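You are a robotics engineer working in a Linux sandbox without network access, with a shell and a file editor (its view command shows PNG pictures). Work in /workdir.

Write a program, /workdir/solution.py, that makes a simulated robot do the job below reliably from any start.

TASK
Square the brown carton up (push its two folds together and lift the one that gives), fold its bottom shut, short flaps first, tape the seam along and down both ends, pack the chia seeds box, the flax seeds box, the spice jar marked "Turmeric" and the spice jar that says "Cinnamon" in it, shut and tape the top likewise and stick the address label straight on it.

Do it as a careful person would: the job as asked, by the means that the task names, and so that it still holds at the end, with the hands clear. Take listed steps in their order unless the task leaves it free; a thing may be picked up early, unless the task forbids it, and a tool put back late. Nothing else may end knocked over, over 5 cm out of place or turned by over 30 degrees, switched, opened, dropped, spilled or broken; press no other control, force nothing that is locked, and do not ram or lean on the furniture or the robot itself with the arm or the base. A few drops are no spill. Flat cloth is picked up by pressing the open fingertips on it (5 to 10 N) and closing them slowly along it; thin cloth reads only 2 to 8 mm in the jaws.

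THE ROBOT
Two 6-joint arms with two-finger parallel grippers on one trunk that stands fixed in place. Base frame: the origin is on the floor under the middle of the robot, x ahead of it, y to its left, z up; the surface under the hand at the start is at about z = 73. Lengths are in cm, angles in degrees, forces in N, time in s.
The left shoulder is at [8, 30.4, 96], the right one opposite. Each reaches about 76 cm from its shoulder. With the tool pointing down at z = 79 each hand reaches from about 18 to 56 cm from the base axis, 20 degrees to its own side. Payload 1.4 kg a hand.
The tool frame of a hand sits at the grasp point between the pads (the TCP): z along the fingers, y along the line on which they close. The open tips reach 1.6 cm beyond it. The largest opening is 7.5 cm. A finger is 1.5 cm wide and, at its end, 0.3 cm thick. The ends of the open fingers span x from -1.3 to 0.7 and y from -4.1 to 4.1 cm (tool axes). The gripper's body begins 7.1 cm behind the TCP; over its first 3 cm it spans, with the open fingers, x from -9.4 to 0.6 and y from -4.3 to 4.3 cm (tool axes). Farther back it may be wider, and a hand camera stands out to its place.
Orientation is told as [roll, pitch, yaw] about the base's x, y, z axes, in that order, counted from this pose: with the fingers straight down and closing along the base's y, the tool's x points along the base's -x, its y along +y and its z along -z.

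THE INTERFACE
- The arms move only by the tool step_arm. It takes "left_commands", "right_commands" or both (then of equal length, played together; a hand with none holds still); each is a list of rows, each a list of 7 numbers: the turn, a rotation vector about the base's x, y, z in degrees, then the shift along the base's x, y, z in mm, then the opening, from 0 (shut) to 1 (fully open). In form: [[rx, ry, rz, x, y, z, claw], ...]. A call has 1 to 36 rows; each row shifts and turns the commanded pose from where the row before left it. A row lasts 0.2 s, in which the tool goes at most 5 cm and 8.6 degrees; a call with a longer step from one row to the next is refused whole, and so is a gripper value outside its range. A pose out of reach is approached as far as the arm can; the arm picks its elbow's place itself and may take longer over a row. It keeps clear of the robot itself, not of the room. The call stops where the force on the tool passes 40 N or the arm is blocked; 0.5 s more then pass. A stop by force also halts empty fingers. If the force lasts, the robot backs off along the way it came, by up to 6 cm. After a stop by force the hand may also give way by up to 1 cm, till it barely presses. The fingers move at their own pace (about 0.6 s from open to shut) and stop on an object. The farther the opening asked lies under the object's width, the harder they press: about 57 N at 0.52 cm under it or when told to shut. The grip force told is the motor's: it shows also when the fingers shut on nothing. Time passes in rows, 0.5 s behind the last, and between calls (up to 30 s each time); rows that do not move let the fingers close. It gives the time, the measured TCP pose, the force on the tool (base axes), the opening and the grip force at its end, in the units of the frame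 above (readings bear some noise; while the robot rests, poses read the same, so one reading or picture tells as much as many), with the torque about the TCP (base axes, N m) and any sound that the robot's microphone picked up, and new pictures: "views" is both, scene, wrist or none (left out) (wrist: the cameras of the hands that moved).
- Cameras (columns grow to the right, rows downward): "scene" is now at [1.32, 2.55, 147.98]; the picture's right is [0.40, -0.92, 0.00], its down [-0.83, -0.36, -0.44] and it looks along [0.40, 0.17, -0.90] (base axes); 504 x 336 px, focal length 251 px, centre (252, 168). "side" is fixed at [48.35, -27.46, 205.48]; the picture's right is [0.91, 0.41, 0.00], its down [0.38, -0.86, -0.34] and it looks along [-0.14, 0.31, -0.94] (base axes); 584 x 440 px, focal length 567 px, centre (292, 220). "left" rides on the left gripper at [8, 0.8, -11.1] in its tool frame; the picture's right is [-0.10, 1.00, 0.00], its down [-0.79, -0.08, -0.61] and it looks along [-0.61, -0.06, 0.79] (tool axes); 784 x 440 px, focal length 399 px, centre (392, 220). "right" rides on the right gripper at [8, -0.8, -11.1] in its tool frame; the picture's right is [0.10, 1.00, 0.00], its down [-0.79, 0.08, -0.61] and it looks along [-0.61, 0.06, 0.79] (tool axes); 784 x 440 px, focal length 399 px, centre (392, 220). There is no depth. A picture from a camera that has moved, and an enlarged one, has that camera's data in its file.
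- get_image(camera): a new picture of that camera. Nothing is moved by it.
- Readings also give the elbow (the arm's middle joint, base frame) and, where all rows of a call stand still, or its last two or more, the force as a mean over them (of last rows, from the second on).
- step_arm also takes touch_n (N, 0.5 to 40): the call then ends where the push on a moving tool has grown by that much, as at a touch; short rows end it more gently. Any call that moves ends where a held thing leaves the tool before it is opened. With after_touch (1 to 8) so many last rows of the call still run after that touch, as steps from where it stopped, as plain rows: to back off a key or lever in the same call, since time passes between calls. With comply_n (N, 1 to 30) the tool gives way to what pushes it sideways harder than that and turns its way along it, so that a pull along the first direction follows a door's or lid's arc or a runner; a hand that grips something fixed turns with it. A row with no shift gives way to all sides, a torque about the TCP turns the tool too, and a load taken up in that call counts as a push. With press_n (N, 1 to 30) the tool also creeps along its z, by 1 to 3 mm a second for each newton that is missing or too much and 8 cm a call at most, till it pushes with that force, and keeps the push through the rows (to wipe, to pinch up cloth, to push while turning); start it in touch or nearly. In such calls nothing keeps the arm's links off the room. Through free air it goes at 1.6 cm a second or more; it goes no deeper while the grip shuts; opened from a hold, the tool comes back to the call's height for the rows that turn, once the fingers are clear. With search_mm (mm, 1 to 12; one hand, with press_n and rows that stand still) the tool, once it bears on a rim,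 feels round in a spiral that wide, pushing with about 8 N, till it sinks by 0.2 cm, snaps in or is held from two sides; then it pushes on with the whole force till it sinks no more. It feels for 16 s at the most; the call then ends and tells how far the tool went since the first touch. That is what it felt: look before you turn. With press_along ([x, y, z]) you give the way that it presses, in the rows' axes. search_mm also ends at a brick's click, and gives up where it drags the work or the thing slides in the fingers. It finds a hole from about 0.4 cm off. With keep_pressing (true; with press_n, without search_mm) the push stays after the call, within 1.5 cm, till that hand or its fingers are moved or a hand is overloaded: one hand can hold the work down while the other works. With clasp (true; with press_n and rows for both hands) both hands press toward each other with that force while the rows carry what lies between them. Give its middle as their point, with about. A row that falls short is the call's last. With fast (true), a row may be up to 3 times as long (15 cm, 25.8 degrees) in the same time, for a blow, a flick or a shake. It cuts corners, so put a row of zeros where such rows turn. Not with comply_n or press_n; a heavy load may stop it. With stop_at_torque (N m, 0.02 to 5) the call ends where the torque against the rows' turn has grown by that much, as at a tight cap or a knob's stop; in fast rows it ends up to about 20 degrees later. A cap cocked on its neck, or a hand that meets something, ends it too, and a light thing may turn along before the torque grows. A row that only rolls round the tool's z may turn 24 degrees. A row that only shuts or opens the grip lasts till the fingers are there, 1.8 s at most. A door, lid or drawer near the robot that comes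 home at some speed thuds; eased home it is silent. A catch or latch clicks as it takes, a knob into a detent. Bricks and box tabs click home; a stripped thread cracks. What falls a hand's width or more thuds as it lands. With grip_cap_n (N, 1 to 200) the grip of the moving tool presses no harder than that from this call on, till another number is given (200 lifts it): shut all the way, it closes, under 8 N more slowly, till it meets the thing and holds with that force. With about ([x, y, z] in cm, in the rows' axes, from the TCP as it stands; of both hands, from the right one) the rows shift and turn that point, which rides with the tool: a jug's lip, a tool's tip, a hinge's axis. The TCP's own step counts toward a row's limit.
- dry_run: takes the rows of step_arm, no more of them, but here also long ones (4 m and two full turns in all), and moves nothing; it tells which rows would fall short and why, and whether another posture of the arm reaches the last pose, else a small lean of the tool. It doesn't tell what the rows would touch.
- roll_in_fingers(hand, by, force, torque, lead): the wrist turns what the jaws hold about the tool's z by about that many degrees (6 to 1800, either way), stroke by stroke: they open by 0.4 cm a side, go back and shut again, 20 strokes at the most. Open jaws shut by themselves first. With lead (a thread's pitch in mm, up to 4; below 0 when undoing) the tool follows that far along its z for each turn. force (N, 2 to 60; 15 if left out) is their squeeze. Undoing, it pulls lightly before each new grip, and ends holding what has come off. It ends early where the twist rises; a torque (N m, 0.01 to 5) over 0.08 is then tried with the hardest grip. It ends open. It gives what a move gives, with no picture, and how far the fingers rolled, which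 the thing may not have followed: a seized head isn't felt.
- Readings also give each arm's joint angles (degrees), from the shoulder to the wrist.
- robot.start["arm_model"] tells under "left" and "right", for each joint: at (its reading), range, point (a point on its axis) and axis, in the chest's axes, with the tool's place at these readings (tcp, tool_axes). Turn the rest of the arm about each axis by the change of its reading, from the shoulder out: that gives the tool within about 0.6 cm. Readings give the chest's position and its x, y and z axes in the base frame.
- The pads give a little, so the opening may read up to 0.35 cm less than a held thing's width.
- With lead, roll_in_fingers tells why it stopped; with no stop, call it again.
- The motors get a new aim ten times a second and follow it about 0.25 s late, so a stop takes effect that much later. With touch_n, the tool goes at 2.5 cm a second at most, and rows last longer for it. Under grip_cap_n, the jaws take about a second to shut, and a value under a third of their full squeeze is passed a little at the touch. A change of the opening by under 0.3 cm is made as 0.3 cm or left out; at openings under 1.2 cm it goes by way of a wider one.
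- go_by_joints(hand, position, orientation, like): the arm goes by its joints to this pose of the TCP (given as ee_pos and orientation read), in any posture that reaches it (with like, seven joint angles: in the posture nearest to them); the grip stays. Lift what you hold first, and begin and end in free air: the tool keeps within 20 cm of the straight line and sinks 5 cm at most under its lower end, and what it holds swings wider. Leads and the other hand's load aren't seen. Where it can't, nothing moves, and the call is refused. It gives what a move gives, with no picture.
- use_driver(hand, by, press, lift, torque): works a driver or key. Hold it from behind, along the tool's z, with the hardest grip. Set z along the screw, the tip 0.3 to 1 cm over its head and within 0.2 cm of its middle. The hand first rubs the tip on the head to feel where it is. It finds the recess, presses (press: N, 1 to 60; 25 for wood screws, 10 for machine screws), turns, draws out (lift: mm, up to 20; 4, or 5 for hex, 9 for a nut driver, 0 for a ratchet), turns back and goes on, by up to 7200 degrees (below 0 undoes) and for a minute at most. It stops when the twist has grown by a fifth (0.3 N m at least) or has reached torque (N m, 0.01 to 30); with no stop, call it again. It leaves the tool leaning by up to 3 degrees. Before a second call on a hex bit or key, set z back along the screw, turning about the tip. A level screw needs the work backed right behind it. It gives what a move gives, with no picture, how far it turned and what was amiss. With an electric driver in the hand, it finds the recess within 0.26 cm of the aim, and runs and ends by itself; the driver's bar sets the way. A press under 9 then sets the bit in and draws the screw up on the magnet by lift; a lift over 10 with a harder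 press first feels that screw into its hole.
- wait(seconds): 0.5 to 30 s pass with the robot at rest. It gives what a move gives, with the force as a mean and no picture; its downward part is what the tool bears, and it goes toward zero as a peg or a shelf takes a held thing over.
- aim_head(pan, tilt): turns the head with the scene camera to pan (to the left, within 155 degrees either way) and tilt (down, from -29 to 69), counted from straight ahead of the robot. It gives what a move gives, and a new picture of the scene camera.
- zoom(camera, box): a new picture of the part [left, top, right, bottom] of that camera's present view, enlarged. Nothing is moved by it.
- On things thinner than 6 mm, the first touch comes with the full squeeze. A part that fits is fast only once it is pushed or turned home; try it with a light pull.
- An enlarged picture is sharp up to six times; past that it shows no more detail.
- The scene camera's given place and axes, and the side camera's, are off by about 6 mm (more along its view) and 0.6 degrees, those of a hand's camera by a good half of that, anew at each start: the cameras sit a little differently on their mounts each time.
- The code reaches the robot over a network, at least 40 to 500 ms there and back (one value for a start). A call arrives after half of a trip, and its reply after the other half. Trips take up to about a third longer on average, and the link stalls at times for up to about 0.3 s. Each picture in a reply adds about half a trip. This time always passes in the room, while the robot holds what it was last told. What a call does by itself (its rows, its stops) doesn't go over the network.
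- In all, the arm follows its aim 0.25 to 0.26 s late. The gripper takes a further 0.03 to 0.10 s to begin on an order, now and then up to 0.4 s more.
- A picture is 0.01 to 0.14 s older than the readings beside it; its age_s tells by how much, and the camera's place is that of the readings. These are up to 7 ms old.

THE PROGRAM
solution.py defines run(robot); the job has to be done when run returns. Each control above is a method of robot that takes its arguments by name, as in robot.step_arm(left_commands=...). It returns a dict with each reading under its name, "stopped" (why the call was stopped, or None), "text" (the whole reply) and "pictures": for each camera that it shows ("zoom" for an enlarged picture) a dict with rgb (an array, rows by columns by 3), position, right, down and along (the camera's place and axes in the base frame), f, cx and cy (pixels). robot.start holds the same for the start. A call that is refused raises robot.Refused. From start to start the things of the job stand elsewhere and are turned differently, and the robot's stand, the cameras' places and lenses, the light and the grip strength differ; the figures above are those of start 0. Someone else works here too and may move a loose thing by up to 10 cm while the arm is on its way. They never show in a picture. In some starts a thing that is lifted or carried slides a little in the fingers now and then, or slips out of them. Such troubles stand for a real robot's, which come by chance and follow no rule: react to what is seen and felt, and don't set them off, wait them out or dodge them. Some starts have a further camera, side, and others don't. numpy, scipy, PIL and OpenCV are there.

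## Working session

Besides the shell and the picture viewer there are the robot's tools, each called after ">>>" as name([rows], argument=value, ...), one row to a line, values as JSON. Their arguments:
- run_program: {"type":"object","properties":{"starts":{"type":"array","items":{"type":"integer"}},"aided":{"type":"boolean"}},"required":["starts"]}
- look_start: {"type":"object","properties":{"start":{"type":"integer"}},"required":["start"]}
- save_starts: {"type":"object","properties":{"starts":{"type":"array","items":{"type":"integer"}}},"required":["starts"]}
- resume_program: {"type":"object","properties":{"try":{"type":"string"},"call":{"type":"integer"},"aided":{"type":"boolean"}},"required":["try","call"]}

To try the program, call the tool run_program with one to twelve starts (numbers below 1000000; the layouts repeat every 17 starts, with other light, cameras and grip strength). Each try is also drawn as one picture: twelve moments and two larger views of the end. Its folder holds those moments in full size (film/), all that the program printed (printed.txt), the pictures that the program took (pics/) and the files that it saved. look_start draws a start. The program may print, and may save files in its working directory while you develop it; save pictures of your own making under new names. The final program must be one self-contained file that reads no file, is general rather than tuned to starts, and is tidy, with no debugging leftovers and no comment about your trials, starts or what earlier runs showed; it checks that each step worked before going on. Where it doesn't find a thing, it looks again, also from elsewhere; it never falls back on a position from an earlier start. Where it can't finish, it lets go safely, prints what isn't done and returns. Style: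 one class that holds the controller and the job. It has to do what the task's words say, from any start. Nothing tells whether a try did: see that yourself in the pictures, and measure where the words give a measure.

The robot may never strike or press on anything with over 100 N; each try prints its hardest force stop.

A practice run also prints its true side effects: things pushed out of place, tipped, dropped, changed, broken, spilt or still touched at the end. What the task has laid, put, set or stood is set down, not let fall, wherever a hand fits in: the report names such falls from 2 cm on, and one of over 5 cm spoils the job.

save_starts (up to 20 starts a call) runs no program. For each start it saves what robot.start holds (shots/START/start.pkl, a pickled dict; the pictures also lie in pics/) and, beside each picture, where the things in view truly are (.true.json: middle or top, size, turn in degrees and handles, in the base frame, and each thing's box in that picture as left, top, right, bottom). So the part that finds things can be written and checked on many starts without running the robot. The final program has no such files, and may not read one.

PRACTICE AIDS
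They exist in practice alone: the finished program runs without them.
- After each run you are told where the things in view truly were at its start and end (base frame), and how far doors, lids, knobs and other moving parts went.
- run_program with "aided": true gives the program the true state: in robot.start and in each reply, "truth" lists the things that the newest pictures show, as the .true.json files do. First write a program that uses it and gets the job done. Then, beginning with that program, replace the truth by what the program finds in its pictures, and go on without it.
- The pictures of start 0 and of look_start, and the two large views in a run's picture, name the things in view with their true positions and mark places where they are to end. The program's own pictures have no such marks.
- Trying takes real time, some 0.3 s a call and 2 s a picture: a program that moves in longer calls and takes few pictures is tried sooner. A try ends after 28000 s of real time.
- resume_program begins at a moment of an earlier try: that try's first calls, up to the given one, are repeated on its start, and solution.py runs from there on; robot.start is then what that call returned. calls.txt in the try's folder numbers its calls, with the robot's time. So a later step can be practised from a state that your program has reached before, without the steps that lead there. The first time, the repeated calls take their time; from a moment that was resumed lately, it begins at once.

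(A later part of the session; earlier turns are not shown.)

```bash
cd /workdir && cat src/b_models.py && sed -n 80,125p src/c_control.py
```

```text
# ---------------------------------------------------------------- the carton

# Inner measures of the carton; its frame has x along the long walls and z along the tube.
LENGTH, WIDTH, HEIGHT, BOARD, FLAP, FLUTE = 18., 13., 9.6, .35, 6.5, .772
NEAR, RIGHT, FAR, LEFT = range(4)


def wall_frames(carton):
    """A frame in the middle of each wall's inner face, with x along the wall and y pointing inwards."""
    lean = WIDTH * np.array([cos(carton['skew']), sin(carton['skew']), 0])
    first, second = np.array([(-LENGTH / 2, -WIDTH / 2, 0), (LENGTH / 2, -WIDTH / 2, 0)])
    middles = (first + second) / 2, second + lean / 2, (first + second) / 2 + lean, first + lean / 2
    headings = 0, carton['skew'], 180, carton['skew'] + 180
    return [carton['frame'] @ shift(middle) @ turn(Z, heading) for middle, heading in zip(middles, headings)]


def flap_frame(carton, wall, angle, end=1):
    """A frame in the middle of a flap's crease, with z along the flap and y off its inner face."""
    crease = HEIGHT / 2 - BOARD * (wall % 2)
    return wall_frames(carton)[wall] @ turn(Y, 90 - 90 * end) @ shift(crease * Z) @ turn(X, -np.asarray(angle))


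def carton_panels(carton):
    panels = {}
    for wall, frame in enumerate(wall_frames(carton)):
        half, crease = (WIDTH if wall % 2 else LENGTH) / 2, HEIGHT / 2 - BOARD * (wall % 2)
        panels['wall', wall] = box(frame, (-half, -BOARD, -crease), (half, 0, crease))
        for name, end in (('upper', 1), ('lower', -1)):
            panels[name, wall] = box(flap_frame(carton, wall, carton[name][wall], end),
                                     (.2 - half, -BOARD, 0), (half - .2, 0, FLAP))
    return panels


def carton_middle(carton):
    """The middle of the tube in the carton's frame."""
    return WIDTH / 2 * np.array([cos(carton['skew']), sin(carton['skew']) - 1, 0])


def carton_top(carton):
    """A frame in the middle of the shut upper flaps' outer face, with x along their seam."""
    return carton['frame'] @ shift(carton_middle(carton) + (HEIGHT / 2 + BOARD) * Z)


def carton_solids(carton):
    return list(carton_panels(carton).values())


def moved(carton, offset=(0, 0, 0), yaw=0):
    """The carton's state after a shift and a turn about its middle."""
    return dict(carton, frame=shift(offset) @ turn(Z, yaw, apply(carton['frame'], carton_middle(carton))) @ carton['frame'])


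def lying(carton):
    return abs(carton['frame'][2, 2]) < .5


def uppermost(carton):
    """The long wall of a lying carton that faces up."""
    return FAR if carton['frame'][2, 1] > 0 else NEAR


def resting(carton, frame, x, y):
    """A pose of the carton, moved so that it rests on the table with its middle over x, y."""
    points = np.concatenate([corners(solid) for solid in carton_solids(dict(carton, frame=frame))])
    return shift((x - frame[0, 3], y - frame[1, 3], TABLE - points[:, 2].min())) @ frame


def tipped(carton, x, y):
    """The state after a quarter turn away from the robot. A lying carton's upper flaps are those that point at the robot."""
    frame = resting(carton, turn(carton['frame'][:3, 0], -90) @ carton['frame'], x, y)
    if lying(carton):
        return dict(carton, frame=frame)
    opposite = [FAR, RIGHT, NEAR, LEFT]
    return {'frame': frame @ turn(X, 180), 'skew': 90, 'upper': carton['lower'][opposite], 'lower': carton['upper'][opposite]}


def variants(carton):
    """The states that a carton may be in if its creases have not kept or taken their bends."""
    rigid = carton['lower'].min() > 80
    if lying(carton):
        return [dict(carton, skew=skew) for skew in ([90] if rigid else [2, 20, 38, 55, 72, 88, 110])]
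    if carton.get('taped'):
        return [carton]
    uppers = carton['upper'], (0, 0, 0, 0), (0, 60, 0, 60), (0, 88, 42, 88), (42, 88, 42, 88), (90, 90, 90, 90)
    return [dict(carton, skew=skew, upper=np.array(upper, float))
            for skew in ([90] if rigid else [45, 65, 88, 112]) for upper in uppers if abs(skew - 90) < 10 or max(upper) < 70]


def moving_panels(cartons):
    """The panels of a carton that passes through several states, each with one pose for each state."""
    states = [carton_panels(carton) for carton in cartons]
    return {name: (np.array([state[name][0] for state in states]), half) for name, (_, half) in states[0].items()}


def lying_carton(x, y, yaw, skew):
    """The carton on its front wall, whose middle is at x, y."""
    frame = standing(x, y, yaw, TABLE + BOARD + WIDTH / 2) @ turn(X, 90)
    return {'frame': frame, 'skew': skew, 'upper': np.zeros(4), 'lower': np.zeros(4)}


def outline(solids):
    """Boxes as a model to fit: their edges and themselves."""
    solids = list(solids)
    return np.concatenate([box_edges(solid) for solid in solids]), solids


def drum(frame, radius, low, high):
    """A cylinder round a frame's z as a model to fit."""
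    edges = np.concatenate([ring_edges(frame, z * Z, radius) for z in (low, high)])
    half = .97 * radius * np.array([cos(22.5), sin(22.5)])
    return edges, [box(frame @ turn(Z, angle), (*-half, low), (*half, high)) for angle in (0, 45, 90, 135)]


def joined(*models):
    return np.concatenate([edges for edges, _ in models]), [solid for _, solids in models for solid in solids]



# ---------------------------------------------------------------- the other things

TRAY_SIZE, TRAY_FLOOR = (24., 35.), TABLE + .5
PACKET_SIZE, JAR_RADIUS, GOODS_HEIGHT = (5.6, 3.6), 2.15, 7.4
LABEL_SIZE, FEEDER_HEIGHT = (9., 5.8), 7.5
# The tape gun lies on its side, with x towards its nose; it tapes with its -y ahead.
GUN_LEVEL, GUN_WEIGHT, TAPING_LEAN = TRAY_FLOOR + 2.9, 4.5, 20
ROLL, ROLLER, ROLLER_RADIUS = np.array([3.7, .7, 0]), np.array([14.2, -5.22, 0]), 1.05
ROLLER_END = LENGTH / 2 + BOARD + ROLLER_RADIUS  # from the carton's middle to the roller on an end wall


def slab(frame, size, height):
    return box(frame, (-size[0] / 2, -size[1] / 2, 0), (size[0] / 2, size[1] / 2, height))


def tray_model(values):
    return outline([slab(standing(*values), TRAY_SIZE, .9)])


def packet_model(values, floor=TRAY_FLOOR):
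    return outline([slab(standing(*values, floor), np.subtract(PACKET_SIZE, .2), GOODS_HEIGHT - .1)])


def jar_model(values, floor=TRAY_FLOOR):
    frame = standing(*values[:2], 0, floor)
    return joined(drum(frame, JAR_RADIUS, .1, 4.6), drum(frame, 1.95, 5.5, 7.3))


def goods_solid(jar, frame):
    return slab(frame, (4.1, 4.1) if jar else PACKET_SIZE, GOODS_HEIGHT)


def goods_load(jar, grip):
    """What a hand has to know of a jar or packet that it holds."""
    if jar:
        balls = np.array([(0, 0, z, JAR_RADIUS) for z in (.8, 3, 5.2)])
    else:
        balls = np.array([(2.1 * x, 1.1 * y, z, .8) for x in (1, -1) for y in (1, -1) for z in (.5, 3.7, 6.8)])
    frame = np.linalg.inv(grip)
    return {'frame': frame, 'weight': 1., 'centre': apply(frame, 3.5 * Z),
            'balls': np.column_stack([apply(frame, balls[:, :3]), balls[:, 3]])}


def feeder_model(values, floor=TRAY_FLOOR):
    """The label, whose free end points along x, and the feeder under it."""
    frame = standing(*values, floor + FEEDER_HEIGHT)
    return outline([slab(frame, LABEL_SIZE, .02), box(frame, (-9.75, -6, -FEEDER_HEIGHT), (2.05, 6, 0))])


def label_model(frame, droop=0):
    """The label's rim, with its nose drooping by so much."""
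    x = np.linspace(.5, -.5, 5)
    side = np.column_stack([x * LABEL_SIZE[0], 0 * x + LABEL_SIZE[1] / 2, -droop * (.5 - x)**1.5])
    rim = apply(frame, np.vstack([side, side[::-1] * (1, -1, 1)]))
    return np.stack([rim, np.roll(rim, 1, 0)], 1), []


def label_load(grip):
    """What a hand has to know of the label that it holds."""
    balls = np.array([(x, y, -.3, .6) for x in (-4, -1.5, 1) for y in (-2.4, 0, 2.4)])
    frame = np.linalg.inv(grip)
    return {'name': 'label', 'frame': frame, 'weight': 0, 'centre': np.zeros(3),
            'balls': np.column_stack([apply(frame, balls[:, :3]), balls[:, 3]])}


def gun_model(frame):
    return joined(drum(frame @ shift(ROLL), 5.42, -2.43, 2.43), drum(frame @ shift(ROLL), 3.85, -2.45, 2.45),
                  drum(frame @ shift(ROLLER), 1., -2.68, 2.68), outline([box(frame, (-15.25, -3, -1.4), (-2.4, -1, 1.4))]))


def gun_solids(frame):
    return [box(frame, (-1.7, -4.8, -2.9), (9.2, 6.2, 2.9)), box(frame, (-15.3, -3, -1.4), (-1.7, -1, 1.4)),
            box(frame, (8, -6.3, -2.9), (15.3, 0, 2.9))]


def gun_grip(camera_side, lean, place):
    """A hand's pose in the gun's frame as it holds the handle, with its camera towards the nose (1) or away (-1)."""
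    along = np.multiply.outer(sin(lean), X) - np.multiply.outer(cos(lean), Z)
    return tool(along, camera_side * X, np.multiply.outer(place, X) + (0, -2, -.2) + TIP * along)


def gun_load(grip):
    """What a hand has to know of the gun that it holds: its pose, weight, centre and balls that fill it."""
    balls = np.array([(*ROLL + 2.9 * np.array([cos(a), sin(a), 0]), 3.1) for a in range(0, 360, 60)]
                     + [(x, -2, 0, 1.6) for x in (-14, -11, -8, -5, -2)]
                     + [(x, y, z, 1.2) for x, y in (ROLLER[:2], (11.5, -4), (14, -2.5), (11.5, -1)) for z in (-1.7, 1.7)])
    frame = np.linalg.inv(grip)
    return {'name': 'tape gun', 'frame': frame, 'weight': GUN_WEIGHT, 'centre': apply(frame, X),
            'balls': np.column_stack([apply(frame, balls[:, :3]), balls[:, 3]])}


def lying_gun_model(values):
    return gun_model(standing(*values, GUN_LEVEL))


# For each thing: the level of its top, the top's tones against the tray's, its model and the turns to try.
THINGS = {
    'label': (TRAY_FLOOR + FEEDER_HEIGHT, (.2, .12, -.02), feeder_model, range(0, 360, 15)),
    'chia seeds box': (TRAY_FLOOR + GOODS_HEIGHT, (-.3, .3, -.33), packet_model, range(0, 180, 15)),
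    'flax seeds box': (TRAY_FLOOR + GOODS_HEIGHT, (.2, .13, .01), packet_model, range(0, 180, 15)),
    'turmeric jar': (TRAY_FLOOR + 7.3, (-.32, -1.4, .55), jar_model, [0]),
    'cinnamon jar': (TRAY_FLOOR + 7.3, (-.8, -.52, -.03), jar_model, [0])}
# Where each of the goods is to stand in the carton, along and across it.
PLACES = {'chia seeds box': (3.3, 2.4), 'flax seeds box': (-3.3, 2.4), 'turmeric jar': (3.3, -3.5), 'cinnamon jar': (-3.3, -3.5)}
JARS = 'turmeric jar', 'cinnamon jar'
WORK_SPOT = np.array([42, -18, TABLE])
# Where (x, y, yaw) the arms are best able to work on the standing carton.
FOLDING_PLACE, TAPING_PLACE, PACKING_PLACE = (40, -16, -85), (47.5, -18, -47), (34.5, -11, -100)


    # ------------------------------------------------------------ keeping clear

    def balls(self, hand, angles=None, opening=None):
        angles = self.aimed_angles(hand) if angles is None else angles
        opening = self.opening[hand] if opening is None else opening
        load = self.load[hand]['balls'] if self.load[hand] else np.zeros((0, 4))
        centres, radii = arm_balls(hand, angles, opening, load)
        return apply(self.base_error[hand], centres), radii

    def obstacles(self, without=()):
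        solids = dict(self.solids)
        if self.carton and 'carton' not in without:
            solids.update({name: [panel] for name, panel in carton_panels(self.carton).items()})
            solids['packed'] = [goods_solid(name in JARS, self.carton['frame'] @ place) for name, place in self.packed.items()]
        return [solid for name, group in solids.items() if name not in without for solid in group]

    def clearance(self, hand, angles, obstacles, opening=None, tips=0, other=None):
        """The room around an arm in each posture; so many balls from each fingertip up do not count.

        other holds the other arm's balls, as it stands if left out; () leaves that arm out.
        """
        centres, radii = self.balls(hand, angles, opening)
        centres, radii = centres[..., 2 * tips:, :], radii[2 * tips:]
        room = np.full(centres.shape[:-2], 9.)
        flat = centres.reshape(-1, 3)
        low, high = flat.min(0) - 9, flat.max(0) + 9
        for solid in obstacles:
            extent = corners(solid).reshape(-1, 3)
            if (extent.max(0) > low).all() and (extent.min(0) < high).all():
                room = np.minimum(room, (box_distance(centres[..., :-2, :], solid) - radii[:-2]).min(-1))
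        other = self.along(OTHER[hand], self.aim[OTHER[hand]][0]) if other is None else other
        own = (centres[..., -4:, :], radii[-4:] - .5)
        pairs = [(centres[..., :-13, :], radii[:-13], *own)] + ([(centres, widened(radii), *other)] if other else [])
        for mine, my_radii, theirs, their_radii in pairs:
            square = ((mine**2).sum(-1)[..., :, None] + (theirs**2).sum(-1)[..., None, :]
                      - 2 * mine @ np.swapaxes(theirs, -1, -2))
            gaps = np.sqrt(np.maximum(square, 0)) - my_radii[:, None] - their_radii
            room = np.minimum(room, gaps.min((-1, -2)) - .5)
        return room

    def rate(self, hand, candidates, obstacles, **options):
        """How comfortably the arm passes each row of poses: below 0 it cannot, 1 is ample."""
        angles, margin = self.solve(hand, candidates)
        jump = abs(np.diff(angles, axis=1)).max((1, 2), initial=0)
        rating = np.minimum(np.minimum((margin.min(1) - 1) / 8, (100 - jump) / 20), 1.)
        hopeful = np.flatnonzero(rating > -.5)
```

```bash
cd /workdir && cat src/b_vision.py
```

```text
# ---------------------------------------------------------------- fitting shapes to pictures

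def tones(rgb):
    """Lightness, blueness and greenness; the last two hardly change with the strength of the light."""
    mix = np.array([[1 / 3, -1, -.5], [1 / 3, 0, 1], [1 / 3, 1, -.5]], np.float32)
    return np.log(rgb.astype(np.float32) + 8) @ mix


def edge_field(picture, blur):
    """How clearly an edge runs through each pixel, as a vector that points at twice the angle of its normal."""
    fields = picture.setdefault('fields', {})
    blur = max(.8, 2 ** (round(2 * math.log2(blur)) / 2))
    if blur not in fields:
        step = max(1, int(blur / 1.3))
        height, width = np.array(picture['rgb'].shape[:2]) // step
        image = tones(cv2.resize(picture['rgb'][:height * step, :width * step], (width, height),
                                 interpolation=cv2.INTER_AREA))
        image = cv2.GaussianBlur(image, (0, 0), blur / step) * np.float32((1, 2.5, 2))
        gx, gy = (cv2.Sobel(image, -1, *order) * math.hypot(blur, 1) / step / 3.2 for order in ((1, 0), (0, 1)))
        tensor = np.stack([(gx * gx - gy * gy).sum(-1), 2 * (gx * gy).sum(-1), (gx * gx + gy * gy).sum(-1)], -1)
        tensor = cv2.GaussianBlur(tensor, (0, 0), .7)
        energy = tensor[..., 2]
        ridge = energy / (cv2.dilate(energy, np.ones((3, 3))) + 1e-9)
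        fields[blur] = tensor[..., :2] * (ridge / (energy + .16**2))[..., None], step
    return fields[blur]


def box_edges(solid):
    points = corners(solid)
    return points[[(a, a | bit) for bit in (1, 2, 4) for a in range(8) if not a & bit], :]


def ring_edges(frame, centre, radius, count=24):
    angles = np.linspace(0, 360, count + 1)
    points = apply(frame, centre + radius * (1.004 * np.outer(cos(angles), X) + np.outer(sin(angles), Y)))
    return np.stack([points[:-1], points[1:]], 1)


def hidden(eye, points, solids, balls=None):
    """Which points lie behind boxes or balls."""
    result = np.zeros(len(points), bool)
    for frame, half in solids:
        start, way = (eye - frame[:3, 3]) @ frame[:3, :3], (points - eye) @ frame[:3, :3] + 1e-9
        ends = (np.array([-1, 1])[:, None, None] * np.maximum(half - .04, .001) - start) / way
        enter, leave = ends.min(0).max(-1), ends.max(0).min(-1)
        result |= (enter < leave) & (enter < .999) & (leave > 0)
    if balls is not None:
        offsets = balls[0] - eye
        along = (unit(points - eye) @ offsets.T).clip(0, np.linalg.norm(points - eye, axis=1)[:, None])
        reached = eye + unit(points - eye)[:, None] * along[..., None]
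        result |= (np.linalg.norm(reached - balls[0], axis=-1) < balls[1]).any(1)
    return result


def edge_points(picture, model, values, blur):
    """Points along the visible edges of a model, as a function of its values, and how well points fit those edges."""
    edges, solids = model(values)
    counts = np.ceil(np.linalg.norm(edges[:, 1] - edges[:, 0], axis=1) / max(.5, 1.5 * blur)).astype(int)
    which = np.repeat(np.arange(len(edges)), counts)
    share = np.concatenate([(np.arange(count) + .5) / count for count in counts])[:, None]
    points, direction = edges[which, 0] * (1 - share) + edges[which, 1] * share, unit(edges[which, 1] - edges[which, 0])
    depth = (points - picture['position']) @ picture['along']
    pixels = project(picture, points)
    tangent = (project(picture, points + .1 * direction) - pixels) * 10 * depth[:, None] / picture['f']
    seen = ((depth > 3) & (pixels > 2).all(1) & (pixels < np.array(picture['rgb'].shape[1::-1]) - 3).all(1)
            & ~hidden(picture['position'], points, solids + picture.get('solids', []), picture.get('balls')))
    weights = np.linalg.norm(tangent[seen], axis=1).clip(0, 1)
    tangent = unit(tangent[seen])
    normal = np.stack([tangent[:, 1]**2 - tangent[:, 0]**2, -2 * tangent[:, 0] * tangent[:, 1]], -1)
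    field, step = edge_field(picture, blur * picture['f'] / max(3, np.median(depth)))

    def points_at(other_values):
        lines = model(other_values)[0][which[seen]]
        return lines[:, 0] * (1 - share[seen]) + lines[:, 1] * share[seen]

    def score(moved_pixels):
        if not seen.any():
            return np.zeros(len(moved_pixels))
        return (sample(field, (moved_pixels + .5) / step - .5) * normal).sum(-1).clip(-.1, 1) @ weights

    return points_at, score, weights.sum()


def edge_scorer(picture, model, values, spread, blur):
    """A function that tells for many small changes of a model's values how well its edges fit, and its highest score."""
    points_at, score, weight = edge_points(picture, model, values, blur)
    pixels = project(picture, points_at(values))
    slopes = np.stack([project(picture, points_at(values + .02 * change)) - pixels for change in np.diag(spread)]) / .02
    return lambda changes: score(pixels + np.tensordot(changes, slopes, 1)), weight


def scan(picture, model, values, offsets):
    """How well a model's edges fit when it is shifted by each of many offsets."""
    points_at, score, weight = edge_points(picture, model, values, .35)
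    return score(project(picture, points_at(values).astype(np.float32) + offsets[:, None])) / (weight + 10)


def fit_model(pictures, model, guess, spread, blurs=(.7, .35, .18, .08), pull=.01):
    """Moves a model's values, each within about its spread, until its edges lie on those of the pictures.

    The model turns values into edges and the boxes that hide them. Returns the values and a score up to 1.
    """
    random = np.random.default_rng(0)
    guess, spread = np.array(guess, float), np.array(spread, float)
    values, reach, quality = guess, .8, 0
    for blur in blurs:
        scorers = [edge_scorer(picture, model, values, spread, blur) for picture in pictures]
        total = sum(weight for _, weight in scorers) + 10
        best, scatter = np.zeros(len(guess)), np.full(len(guess), reach)
        for count in (900, 300, 300, 200, 200, 200):
            trials = random.normal(size=(count, len(guess))) * scatter
            alone = np.eye(len(guess))[random.integers(len(guess), size=count // 3)]
            trials[:count // 3] = alone * random.normal(size=alone.shape) * reach
            trials[0] = 0
            trials += best
            scores = sum(score(trials) for score, _ in scorers) / total
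            order = np.argsort(pull * ((trials + (values - guess) / spread)**2).sum(1) - scores)[:12]
            best, quality = trials[order[0]], scores[order[0]]
            scatter = np.minimum(trials[order].std(0) + .1 * scatter, .8 * scatter)
        values, reach = values + best * spread, reach * .45
    return values, quality


def fit_best(pictures, model, guesses, spread, keep=3, blurs=(.7, .35, .18, .08)):
    """Fits from many guesses roughly, and from the best of those finely."""
    rough = sorted((fit_model(pictures, model, guess, spread, blurs[:2]) for guess in guesses), key=lambda f: -f[1])
    return max((fit_model(pictures, model, values, np.array(spread) / 3, blurs[1:]) for values, _ in rough[:keep]),
               key=lambda fit: fit[1])


def silhouette(picture, solids):
    mask = np.zeros(picture['rgb'].shape[:2], np.uint8)
    for solid in solids:
        cv2.fillConvexPoly(mask, cv2.convexHull((8 * project(picture, corners(solid))).astype(np.int32)), 1, shift=3)
    return mask > 0


def uncovered(picture):
    """1 for the pixels that no arm hides, else 0."""
    free = np.ones(picture['rgb'].shape[:2], np.float32)
    for centre, radius in zip(*picture.get('balls', ((), ()))):
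        distance = (centre - picture['position']) @ picture['along']
        if distance > radius + 1:
            cv2.circle(free, project(picture, centre).astype(int).tolist(), int(radius * picture['f'] / distance), 0, -1)
    return free


def overlap(picture, solids):
    """How well boxes cover the pixels of a picture that look like them, and no others; 1 at best."""
    inside, likeness = silhouette(picture, solids), picture['likeness']
    depth = (solids[0][0][:3, 3] - picture['position']) @ picture['along']
    away = cv2.distanceTransform((~inside).astype(np.uint8), cv2.DIST_L2, 3) * depth / picture['f']
    around = (away > .45) & (away < 3.5)
    return (likeness[inside].sum() - likeness[around].clip(0, 1).sum()) / (abs(likeness[inside]).sum() + 50)


def slide_over(picture, solids):
    """The level shift that lays boxes best over the pixels that look like them."""
    mask, middle = silhouette(picture, solids), np.mean([frame[:3, 3] for frame, _ in solids], 0)
    left, top, width, height = cv2.boundingRect(mask.astype(np.uint8))
    fit = cv2.matchTemplate(picture['likeness'], mask[top:top + height, left:left + width].astype(np.float32), cv2.TM_CCORR)
    return on_level(picture, project(picture, middle) + cv2.minMaxLoc(fit)[3] - (left, top), middle[2]) - middle


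def flute_angle(picture, carton, wall, least=.028):
    """The angle of an upper long flap at which the flutes of its cut edge show; None if they show at none."""
    angles, places = np.arange(-50., 71), np.arange(-8.5, 8.5, .13)
    pixels = project(picture, apply(flap_frame(carton, wall, angles), np.outer(places, X) + (0, -BOARD / 2, FLAP)))
    changes = np.diff(tones(sample(picture['rgb'], pixels))[..., 0]).clip(-.3, .3)
    free = sample(uncovered(picture), pixels)[:, 1:]
    clearness = abs(changes * free @ np.exp(2j * np.pi * places[1:] / FLUTE)) / len(places)
    return angles[clearness.argmax()] if clearness.max() > least else None


def shrunk(picture, factor):
    size = np.array(picture['rgb'].shape[1::-1]) // factor
    images = {key: cv2.resize(picture[key][:size[1] * factor, :size[0] * factor], tuple(size), interpolation=cv2.INTER_AREA)
              for key in ('rgb', 'likeness')}
    return dict(picture, **images, **{key: picture[key] / factor for key in ('f', 'cx', 'cy')})


def table_grid(low, high, pitch, height):
    return np.stack(np.meshgrid(np.arange(low[0], high[0], pitch), np.arange(low[1], high[1], pitch), height,
                                indexing='ij'), -1)[:, :, 0]


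def top_view(picture, points):
    """The tones that a picture shows at a grid of points; NaN where it does not show them."""
    depth = (points - picture['position']) @ picture['along']
    pixels = np.where(depth[..., None] > 1, project(picture, points), -9).clip(-9, 9999)
    size = (points[1, 0, 0] - points[0, 0, 0]) * picture['f'] / np.median(abs(depth))
    image = tones(sample(cv2.GaussianBlur(picture['rgb'], (0, 0), max(.3, .4 * size)), pixels))
    image[sample(uncovered(picture), pixels) < .99] = np.nan
    return image


def grain(image):
    """The fine pattern of a top view with its contrast evened out; 0 where nothing is known."""
    known = np.isfinite(image[..., 0]).astype(np.float32)
    light = np.nan_to_num(image[..., 0] + image[..., 1])
    fine, coarse = (cv2.GaussianBlur(light, (0, 0), s) / (cv2.GaussianBlur(known, (0, 0), s) + 1e-6) for s in (.9, 4.5))
    return np.tanh((fine - coarse) / .05) * cv2.erode(known, np.ones((3, 3)))


def match_patches(pattern, reference, half, reach):
    """For patches of a pattern: their row and column, their shift in the reference, and how firmly it is fixed."""
    matches = []
    margin = half + reach
    for i, j in zip(*grid(*(range(margin, size - margin, half) for size in pattern.shape))):
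        patch = pattern[i - half:i + half + 1, j - half:j + half + 1]
        window = reference[i - margin:i + margin + 1, j - margin:j + margin + 1]
        if (patch != 0).mean() < .6 or (window != 0).mean() < .6:
            continue
        fit = cv2.matchTemplate(window, patch, cv2.TM_CCOEFF_NORMED)
        u, v = np.unravel_index(fit.argmax(), fit.shape)
        if fit[u, v] > .35 and 0 < min(u, v) and max(u, v) < 2 * reach:
            peak = fit[u - 1:u + 2, v - 1:v + 2].astype(float)
            mixed = (peak[0, 2] + peak[2, 0] - peak[0, 0] - peak[2, 2]) / 4
            bend = np.array([[-np.diff(peak[:, 1], 2)[0], mixed], [mixed, -np.diff(peak[1], 2)[0]]])
            strengths, axes = np.linalg.eigh(bend)
            if strengths[0] > .002:
                rise = np.array([peak[2, 1] - peak[0, 1], peak[1, 2] - peak[1, 0]]) / 2
                offset = np.array([u, v]) - reach + np.linalg.solve(bend, rise).clip(-1, 1)
                matches.append((i, j, offset, np.sqrt(np.minimum(strengths / .1, 1))[:, None] * axes.T))
    return matches


def best_places(evidence, points, size, count, against=2.5, yaws=range(0, 180, 5)):
    """Where (x, y, yaw) a rectangle covers more of the evidence than a band around it does."""
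    pitch = points[1, 0, 0] - points[0, 0, 0]
    reach = int((np.hypot(*size) / 2 + against) / pitch) + 1
    u, v = np.mgrid[-reach:reach + 1, -reach:reach + 1] * pitch
    scores = []
    for yaw in yaws:
        beyond = np.maximum(abs(u * cos(yaw) + v * sin(yaw)) - size[0] / 2, abs(v * cos(yaw) - u * sin(yaw)) - size[1] / 2)
        inside, band = beyond < 0, (beyond >= 0) & (beyond < against)
        kernel = inside / inside.sum() - band / band.sum()
        scores.append(cv2.filter2D(np.nan_to_num(evidence).astype(np.float32), -1, kernel.astype(np.float32)))
    scores, places = np.array(scores), []
    for _ in range(count):
        k, i, j = np.unravel_index(scores.argmax(), scores.shape)
        places.append(np.array([*points[i, j, :2], yaws[k]]))
        scores[:, np.linalg.norm(points - points[i, j], axis=-1) < .8 * min(size)] = -9
    return places
```

```bash
cd /workdir && cat tools/data.py | head -60; cat src/d_capture.py; sed -n 1,80p src/c_control.py; ls runs/095_start98 | head -30; sed -n 15,40p runs/095_start98/calls.txt | cut -c1-150 | head -5; grep -n "zoom\|aim_head" runs/095_start98/calls.txt | tail -40 | cut -c1-120
```

```text
from S import *
import re
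def samples(run):
    """(bot, picture, logged fit, truth text) for each logged measurement of the carton"""
    calls=[l.split()[-1] for l in open(f'runs/{run}/calls.txt')]
    Z_=sorted(int(f.split('/')[-1].split('_')[0]) for f in glob.glob(f'runs/{run}/pics/*_zoom.png'))
    zi=np.cumsum([c=='zoom' for c in calls])-1
    sts=sorted(int(f.split('st_')[-1][:4]) for f in glob.glob(f'runs/{run}/st_*'))
    for l in open(f'runs/{run}/log.txt'):
        m=re.match(r'\s+(m|SEARCH) q=(\S+) at \[(.*?)\] yaw (\S+) skew (\S+) up \[(.*?)\] \[(\d+)\](.*)',l)
        if not m: continue
        n=int(m[7]); k=n-2; N=[]
        while calls[k]=='zoom': N.insert(0,Z_[zi[k]]); k-=1
        if not N: continue
        st=max(s for s in sts if s<=n or s==sts[0]); b=bot(run,st); stage=sts.index(max([s for s in sts if s<n] or sts[:1]))+1
        p=np.array(m[3].split(),float); yaw=float(m[4]); lying=abs(p[2]-79.85)<.3
        f=shift(p)@turn(Z,yaw)@(turn(X,90) if lying else np.eye(4))
        b.carton=dict(frame=f,skew=float(m[5]),upper=np.array(m[6].split(),float),lower=np.full(4,90.*(stage>=6 and (lying or p[2]<80))))
        yield b,mosaic(run,N,b),dict(run=run,call=n,q=float(m[2]),kind=m[1],truth=m[8],stage=stage)
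def pic(run, call):
    calls=[l.split()[-1] for l in open(f'runs/{run}/calls.txt')]
    Z_=sorted(int(f.split('/')[-1].split('_')[0]) for f in glob.glob(f'runs/{run}/pics/*_zoom.png'))
    zi=np.cumsum([c=='zoom' for c in calls])-1
    k=call-1; N=[]
    while calls[k]=='zoom': N.insert(0,Z_[zi[k]]); k-=1
    return mosaic(run,N)['rgb']
    def photo(self, points, scale=3):
        """An enlarged picture of the head camera that shows the points, put together from tiles of equal exposure."""
        size = np.array(self.head['rgb'].shape[1::-1])
        tile, overlap = size // scale, 3
        pixels = project(self.head, points)
        low, high = np.clip(pixels.min(0), 0, size), np.clip(pixels.max(0), 0, size)
        counts = np.maximum(np.ceil((high - low - overlap) / (tile - overlap)), 1).astype(int)
        extent = np.minimum(counts * (tile - overlap) + overlap, size)
        origin = np.clip((low + high - extent) / 2, 0, size - extent).astype(int)
        image = np.full((*(extent[::-1] * scale), 3), np.nan, np.float32)
        for index in itertools.product(*map(range, counts)):
            corner = np.minimum(index * (tile - overlap), extent - tile)
            part = self.call('zoom', camera='scene', box=np.r_[origin + corner, origin + corner + tile].tolist())
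            part = cv2.resize(part['pictures']['zoom']['rgb'], tuple(tile * scale)).astype(np.float32)
            (left, top), (right, bottom) = corner * scale, (corner + tile) * scale
            window = image[top:bottom, left:right]
            shared = (window.max(-1) < 245) & (part.max(-1) < 245)
            window[:] = part * window[shared].sum(0) / part[shared].sum(0) if shared.sum() > 50 else part
        image *= min(1.6, 235 / np.percentile(image, 99.5))
        picture = dict(self.head, rgb=image.clip(0, 255).astype(np.uint8), f=self.head['f'] * scale,
                       cx=(self.head['cx'] - origin[0]) * scale, cy=(self.head['cy'] - origin[1]) * scale)
        return seen_from(picture, camera_pose(picture) @ self.head_error)

    def overview(self):
        return self.photo(corners(box(np.eye(4), (17, -78, TABLE), (72, 58, TABLE + 4))))

    def hand_picture(self, hand):
        """A picture from a hand's camera that knows where it was truly taken and what hides things in it."""
        picture = self.call('get_image', camera=hand)['pictures'][hand]
        frame = self.hand_pose(hand)
        centres, radii = hand_balls(self.width(hand))
        eye = frame @ self.mount_error[hand] @ np.linalg.inv(self.read_pose(hand)) @ camera_pose(picture)
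        return dict(seen_from(picture, eye), balls=(apply(frame, centres[:30]), radii[:30] + .25))

    def tour(self, hand, target, count):
        """Takes a hand through many different postures in which its camera sees the table around a point, pausing in each."""
        n = 6000
        along = unit(self.random.uniform((-.1, -1.2, -1), (1.3, 1.2, -1), (n, 3)))
        tips = target + self.random.uniform((-20, -16, 14), (8, 16, 27), (n, 3))
        frames = tool(along, self.random.normal(size=(n, 3)) * (1, 1, 0), tips)
        eye, gaze = apply(frames, (8, 0, -11)), frames[:, :3, :3] @ unit((-.45, 0, .9))
        spot = eye + gaze * ((TABLE - eye[:, 2]) / np.minimum(gaze[:, 2], -.1))[:, None]
        frames = frames[(gaze[:, 2] < -.68) & (np.linalg.norm(spot - target, axis=1) < 10) & (eye[:, 2] > 94)]
        angles, margin = self.solve(hand, frames)
        angles = angles[(margin > 8) & (angles[:, 1] > -35) & (angles[:, 2] < 145)]
        angles = angles[self.clearance(hand, angles, self.obstacles()) > 3.5]
        if not len(angles):
            raise Trouble(f'found no place from which the {hand} hand can look')
        chosen = [0]
        while len(chosen) < count:
            apart = np.linalg.norm((angles[:, None] - angles[chosen]) * (1, 1, 1, 1, 1, .5), axis=-1)
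            chosen.append(int(apart.min(1).argmax()))
        while chosen:
            nearest = min(chosen, key=lambda k: abs(angles[k] - self.aimed_angles(hand)).max())
            chosen.remove(nearest)
            self.travel(hand, self.pose_at(hand, angles[nearest]), FULL_OPENING, hold=2)
            yield
        self.park(hand)

    def hand_views(self, hand, target):
        return [dict(self.call('get_image', camera=hand)['pictures'][hand], hand=hand, read=self.read_pose(hand))
                for _ in self.tour(hand, target, 8)]

    def search(self, find, picture, target):
        """Finds a thing in the head's picture or, failing that, in pictures that a hand takes around a point."""
        try:
            return find(picture)
        except Trouble as error:
            trouble, wood = error, self.wood
        hand = 'left' if target[1] > -18 else 'right'
        for _ in () if self.load[hand] else self.tour(hand, target, 6):
            with contextlib.suppress(Trouble):
                picture = self.hand_picture(hand)
                self.take_tone_of_wood(picture)
                find(picture)
                trouble = None
                break
        self.wood = wood
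        self.park(hand)
        if trouble:
            raise trouble

class CartonPacker:
    """Controls the two arms and does the job."""

    def __init__(self, robot):
        self.robot = robot
        self.reading = robot.start
        self.random = np.random.default_rng(0)
        self.heard = ''
        self.whim = 0  # how far choices may stray from the best, so that a second try differs from the first
        # What the calibration finds: the joints' offsets and give under load, and how bases and cameras sit.
        self.errors = {hand: np.zeros(10) for hand in SIDE}
        self.base_error = {hand: np.eye(4) for hand in SIDE}
        self.mount_error = {hand: np.eye(4) for hand in SIDE}
        self.head_error = np.eye(4)
        self.head = None
        # What each arm was last told: as the controller knows it, and as pose and wrench in the room.
        self.told = {hand: self.read_pose(hand) for hand in SIDE}
        self.aim = {hand: (self.hand_pose(hand), np.zeros(6)) for hand in SIDE}
        self.opening = {hand: self.reading[hand + '_gripper_width'] for hand in SIDE}
        self.load = {hand: None for hand in SIDE}
        # Obstacles by name, each a list of boxes.
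        self.solids = {
            'table': [box(np.eye(4), (10, -120, 50), (150, 120, TABLE))],
            'robot': [box(np.eye(4), (-30, -43, 80), (17.3, 43, 89.5)), box(np.eye(4), (-14, -5, 88), (0, 5, 145)),
                      box(np.eye(4), (-14, -11, 139), (7, 11, 160))],
            'room': [box(np.eye(4), (-30, 68, 50), (150, 120, 200)), box(np.eye(4), (80, -120, 50), (150, 120, 200))],
            'unknown': [box(np.eye(4), (10, -120, 50), (150, 120, 83)), box(np.eye(4), (62, -12, 50), (99, 60, 105))]}
        self.carton = None
        self.things = {}
        self.wood = None
        self.table_edge = None
        self.gun_home = self.gun_rest = None
        self.label_plan = None
        self.packed = {}

    # ------------------------------------------------------------ readings and kinematics

    def call(self, name, **arguments):
        reply = getattr(self.robot, name)(**arguments)
        if 'left_ee_pos' in reply:
            self.reading = reply
        self.heard += ''.join(line for line in reply['text'].splitlines() if line.startswith('heard'))
        return reply

    def read_pose(self, hand):
        rotation = Rotation.from_euler('xyz', self.reading[hand + '_orientation'], degrees=True).as_matrix()
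        return pose(rotation @ DOWN, self.reading[hand + '_ee_pos'])

    @staticmethod
    def joint_error(hand, angles, errors):
        return errors[:6] + np.r_[0, errors[6:10], 0] * own_weight(hand, angles)

    def hand_angles(self, hand):
        angles = inverse(hand, self.read_pose(hand))[0]
        return angles + self.joint_error(hand, angles, self.errors[hand])

    def pose_at(self, hand, angles):
        return self.base_error[hand] @ forward(hand, angles)[0]

    def hand_pose(self, hand):
        """Where the hand truly is."""
        return self.pose_at(hand, self.hand_angles(hand))

    def fingertip(self, hand):
        return apply(self.hand_pose(hand), TIP * Z)

    def width(self, hand):
        return self.reading[hand + '_gripper_width']

    def solve(self, hand, frames):
        """True joint angles for poses, and their margin to the limits and to full stretch in degrees."""
        angles, slack = inverse(hand, np.linalg.inv(self.base_error[hand]) @ frames)
        read = angles - self.errors[hand][:6]
        margin = np.minimum(read - LOWER - (0, 0, 0, 0, 6, 0), UPPER - (0, 0, 0, 0, 6, 0) - read).min(-1)
        return angles, np.minimum(margin, 8 * slack)

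    def aimed_angles(self, hand):
        return self.solve(hand, self.aim[hand][0])[0]

    # ------------------------------------------------------------ keeping clear
calls.txt
film
film.png
log.txt
pics
printed.txt
solution.py
st_0468_08packchiaseedbox.pkl
st_0491_09packflaxseedbox.pkl
15 27.6 s get_image
16 30.6 s step_arm
17 31.0 s get_image
18 35.8 s step_arm
19 36.2 s get_image
515:515 1424.2 s zoom
516:516 1424.7 s zoom
517:517 1429.0 s zoom
518:518 1429.5 s zoom
519:519 1430.0 s zoom
520:520 1430.5 s zoom
526:526 1457.5 s zoom
543:543 1495.5 s zoom
544:544 1496.0 s zoom
545:545 1496.5 s zoom
546:546 1497.0 s zoom
547:547 1497.6 s zoom
548:548 1498.2 s zoom
549:549 1502.8 s zoom
550:550 1503.2 s zoom
551:551 1503.8 s zoom
552:552 1504.2 s zoom
557:557 1527.0 s zoom
575:575 1567.1 s zoom
576:576 1567.6 s zoom
577:577 1568.1 s zoom
578:578 1568.6 s zoom
579:579 1569.1 s zoom
580:580 1569.7 s zoom
581:581 1573.5 s zoom
582:582 1574.0 s zoom
583:583 1574.5 s zoom
584:584 1575.1 s zoom
590:590 1600.1 s zoom
607:607 1638.5 s zoom
608:608 1639.0 s zoom
609:609 1639.5 s zoom
610:610 1640.0 s zoom
611:611 1640.5 s zoom
612:612 1641.0 s zoom
613:613 1645.9 s zoom
614:614 1646.4 s zoom
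615:615 1646.9 s zoom
616:616 1647.4 s zoom
622:622 1673.5 s zoom
```

```bash
cd /workdir && ./build dev/all.py && cat > /tmp/v.py <<'E'
from S import *
exec(open('tools/data.py').read())
m=mosaic('095_start98',list(range(440,449)))
print(m['rgb'].shape)
P=m
pts=np.array([[20,45,73],[65,-15,73],[20,-15,73],[65,45,73.]])
px=project(P,pts); print(px)
lo=np.clip(px.min(0),0,9999).astype(int); hi=px.max(0).astype(int)
im=P['rgb'][lo[1]:hi[1],lo[0]:hi[0]]
from PIL import Image
Image.fromarray(im).resize((int(im.shape[1]*1.3),int(im.shape[0]*1.3))).save('view/a.png')
E
./py /tmp/v.py; cat dev/all.py; cat dev/wrap.py | head -120
```

```text
(732, 1494, 3)
[[281.26 617.6 ]
 [802.9  236.97]
 [857.73 566.72]
 [350.33 268.36]]
def run(robot):
    import sys
    out = sys.stdout; sys.stdout = open('log.txt', 'w', buffering=1)
    b = Dev(robot)
    try: b.do_job(); b.park(); keep('end', b.look(carton_top(b.carton)[None, :3, 3], 5))
    except Exception: traceback.print_exc(file=sys.stdout)
    sys.stdout = out; L = open('log.txt').read().splitlines()
    print(*[l[:90] for l in dict.fromkeys(l for l in L if 'TROUBLE' in l)][:4], L[-1][:90], sep='\n')
import pickle, base64, zlib, time, traceback
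np.set_printoptions(precision=2, suppress=True, linewidth=170)
def pack(o):
    if isinstance(o, dict):
        return {k: (('png', cv2.imencode('.png', v)[1].tobytes()) if k == 'rgb' else pack(v)) for k, v in o.items()}
    return type(o)(pack(v) for v in o) if isinstance(o, (list, tuple)) else o
def unpack(o):
    if isinstance(o, dict):
        return {k: (cv2.imdecode(np.frombuffer(v[1], np.uint8), 1) if k == 'rgb' else unpack(v)) for k, v in o.items()}
    return type(o)(unpack(v) for v in o) if isinstance(o, (list, tuple)) else o
def keep(name, o): pickle.dump(pack(o), open(name + '.pkl', 'wb'))
def fetch(name): return unpack(pickle.load(open(name, 'rb')))
class Dev(CartonPacker):
    def __init__(s, robot):
        super().__init__(robot); s.n = 0; s.truth = robot.start.get('truth', []); s.t0 = time.time()
        if STATE:
            d = unpack(pickle.loads(base64.b64decode(STATE))); [d.pop(k, None) for k in ('reading', 'verbose', 'first', 'last')]; s.__dict__.update(d); s.solids.setdefault('unknown', [])
    def call(s, name, **a):
        r = super().call(name, **a); s.n += 1
        if 'truth' in r: s.truth = r['truth']
        if name == 'step_arm' and (r['stopped'] or 'out of reach' in r['text']):
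            print(f'[{s.n}] STOP', [l for l in r['text'].splitlines() if not l.startswith(('left_', 'right_', 'clock', 'chest', 'head'))])
            for h in SIDE:
                if h + '_commands' in a:
                    print('  ', h, 'now', r[h + '_joint angles'], 'F', r[h + '_contact_force'])
                    if s.verbose: print(np.c_[np.arange(1, len(s.sent[h]) + 1), inverse(h, s.sent[h])[0], inverse(h, s.sent[h])[1]].round(0))
        return r
    verbose = False
    def send(s, targets, options):
        s.sent = targets; return super().send(targets, options)
    def state(s):
        d = {k: v for k, v in s.__dict__.items() if k not in ('robot', 'truth', 't0', 'last_rate', 'sent') and not callable(v)}
        d['reading'] = {k: v for k, v in s.reading.items() if k not in ('pictures', 'truth')}
        if d['head']: d['head'] = dict(d['head'], rgb=0 * d['head']['rgb'])
        return d
    def mark(s, tag):
        keep(f'st_{s.n:04d}_{tag}', s.state()); print(f"[{s.n}] {tag} t={s.reading['clock']:.0f} real={time.time()-s.t0:.0f} cpu={time.process_time():.0f}")
    def true(s, name): return [t for t in s.truth if t['name'] == name]
    def tell(s, tag='', look=True):
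        if look: s.call('get_image', camera='scene')
        print(f'[{s.n}]', tag, ' '.join((t['name'][13:].replace('bottom','B').replace('top','T').replace(' flap','').replace(' wall','W').replace(' ','')+'=%.0f'%t['now'] if 'now' in t else f"C={t['centre']} yaw {t['yaw']} tilt {t['tilt']}") for t in sorted(s.truth,key=lambda t:t['name']) if t['name'].startswith('brown') and 'inside' not in t['name'] and ('now' not in t or abs(t['now'])>1.5) and not t['name'].endswith(('back wall','left wall'))))
    def note(s, *a):
        if a[0] in ('m', 'SEARCH'): return s.mine(*a)
        if a[0] not in ('steer', 'probe', 'touch') or s.verbose: print('  ', *[('%.2f' % x if isinstance(x, float) else x) for x in a])
    def mine(s, tag='', q=0, c=None):
        c = c or s.carton; f = c['frame']
        print(f"  {tag} q={q:.2f} at {f[:3,3].round(1)} yaw {yaw_of(f):.1f} skew {c['skew']:.0f} up {c['upper'].round()}", end=' '); s.tell()
    def permitted(s, ways):
        r = super().permitted(ways)
        if not r: print('x', end='')
        return r
    def best(s, what, rating, cost=0, ways_of=None):
        try: k = super().best(what, rating, cost, ways_of)
        except Trouble:
            if len(rating) == len(s.last_rate[-1]): s.why(2)
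            raise
        if (s.verbose or rating[k] < -.05) and len(rating) == len(s.last_rate[-1]): print('  ' + what, f'ok {(rating>0).sum()}/{len(rating)}', end=''); s.why(pick=[k])
        return k
    first, last = 0, 99
    def steps(s):
        def wrapped(i, name, step):
            def go():
                try: step()
                except Exception as e:
                    isinstance(e, Trouble) or traceback.print_exc(file=__import__('sys').stdout)
                    print(f'[{s.n}] in', [f.name for f in traceback.extract_tb(e.__traceback__)[1:] if f.name != '<lambda>']); raise
                s.mark('%02d' % i + ''.join(w[:4] for w in name.split() if w not in ('the', 'carton')))
            return name, go
        return [wrapped(i, *st) for i, st in enumerate(super().steps()) if s.first <= i <= s.last]
    def snap(s, scale=3):
        s.photo(s.carton['frame'][None, :3, 3], scale)
    def rate(s, hand, candidates, obstacles, **options):
        r = super().rate(hand, candidates, obstacles, **options); s.last_rate = hand, candidates, obstacles, options, r; return r
    def why(s, count=3, pick=None):
        hand, C, obstacles, options, r = s.last_rate
        for k in (np.argsort(-r)[:count] if pick is None else pick):
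            a, m = s.solve(hand, C[k]); room = s.clearance(hand, a, obstacles, **options); i = room.argmin(); t = 2 * options.get('tips', 0)
            c, rad = s.balls(hand, a, options.get('opening')); d = np.array([(box_distance(c, o) - rad)[i, t:-2] for o in obstacles]); j, ball = np.unravel_index(d.argmin(), d.shape)
            f = obstacles[j][0]; f = f[i] if f.ndim == 3 else f
            print(f'  why {hand} #{k} {r[k]:.2f}: margin {m.min():.0f}@{m.argmin()} q={a[m.argmin()].round()} jump {abs(np.diff(a,axis=0)).max(initial=0):.0f} room {room.min():.1f}@{i} (solid {d.min():.1f} ball {ball+t}/{len(rad)} at {c[i,ball+t].round()} box {f[:3,3].round()} {obstacles[j][1].round(1)}) z={C[k][i][:3,2]} x={C[k][i][:3,0]}')
def peek(b, hand, target, direction, dist=20, **o):
    """dev: points the hand camera at target from a direction"""
    n = 3000; R = np.random.default_rng(1)
    d = unit(unit(direction) + R.normal(0, .15, (n, 3))); eye = target + d * dist
    cam = tool(-d, R.normal(size=(n, 3)), eye - TIP * d)
    F = cam @ turn(Y, 25) @ shift((-8, 0, 11.1))
    r = b.rate(hand, F[:, None], b.obstacles())
    k = np.argmax(np.minimum(r, .8) + d @ unit(direction) * 5 - abs(b.solve(hand, F)[0] - b.aimed_angles(hand)).max(1) / 900)
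    return b.travel(hand, F[k], hold=2, views='wrist')['pictures'][hand]
def full(b, tag):
    b.call('get_image', camera='scene')
    print(tag, ' '.join(t['name'][13:].replace('bottom','B').replace('top','T').replace(' flap','').replace(' wall','W').replace(' ','')+'=%.1f'%t['now'] if 'now' in t else f"C={t['centre']} yaw {t['yaw']}" for t in sorted(b.truth,key=lambda t:t['name']) if t['name'].startswith('brown') and 'inside' not in t['name']))/workdir/S.py:49: RuntimeWarning: invalid value encountered in cast
  im*=min(1.6,235/np.percentile(im,99.5)); p=dict(T[0],rgb=im.clip(0,255).astype(np.uint8),cx=cx,cy=cy)
```

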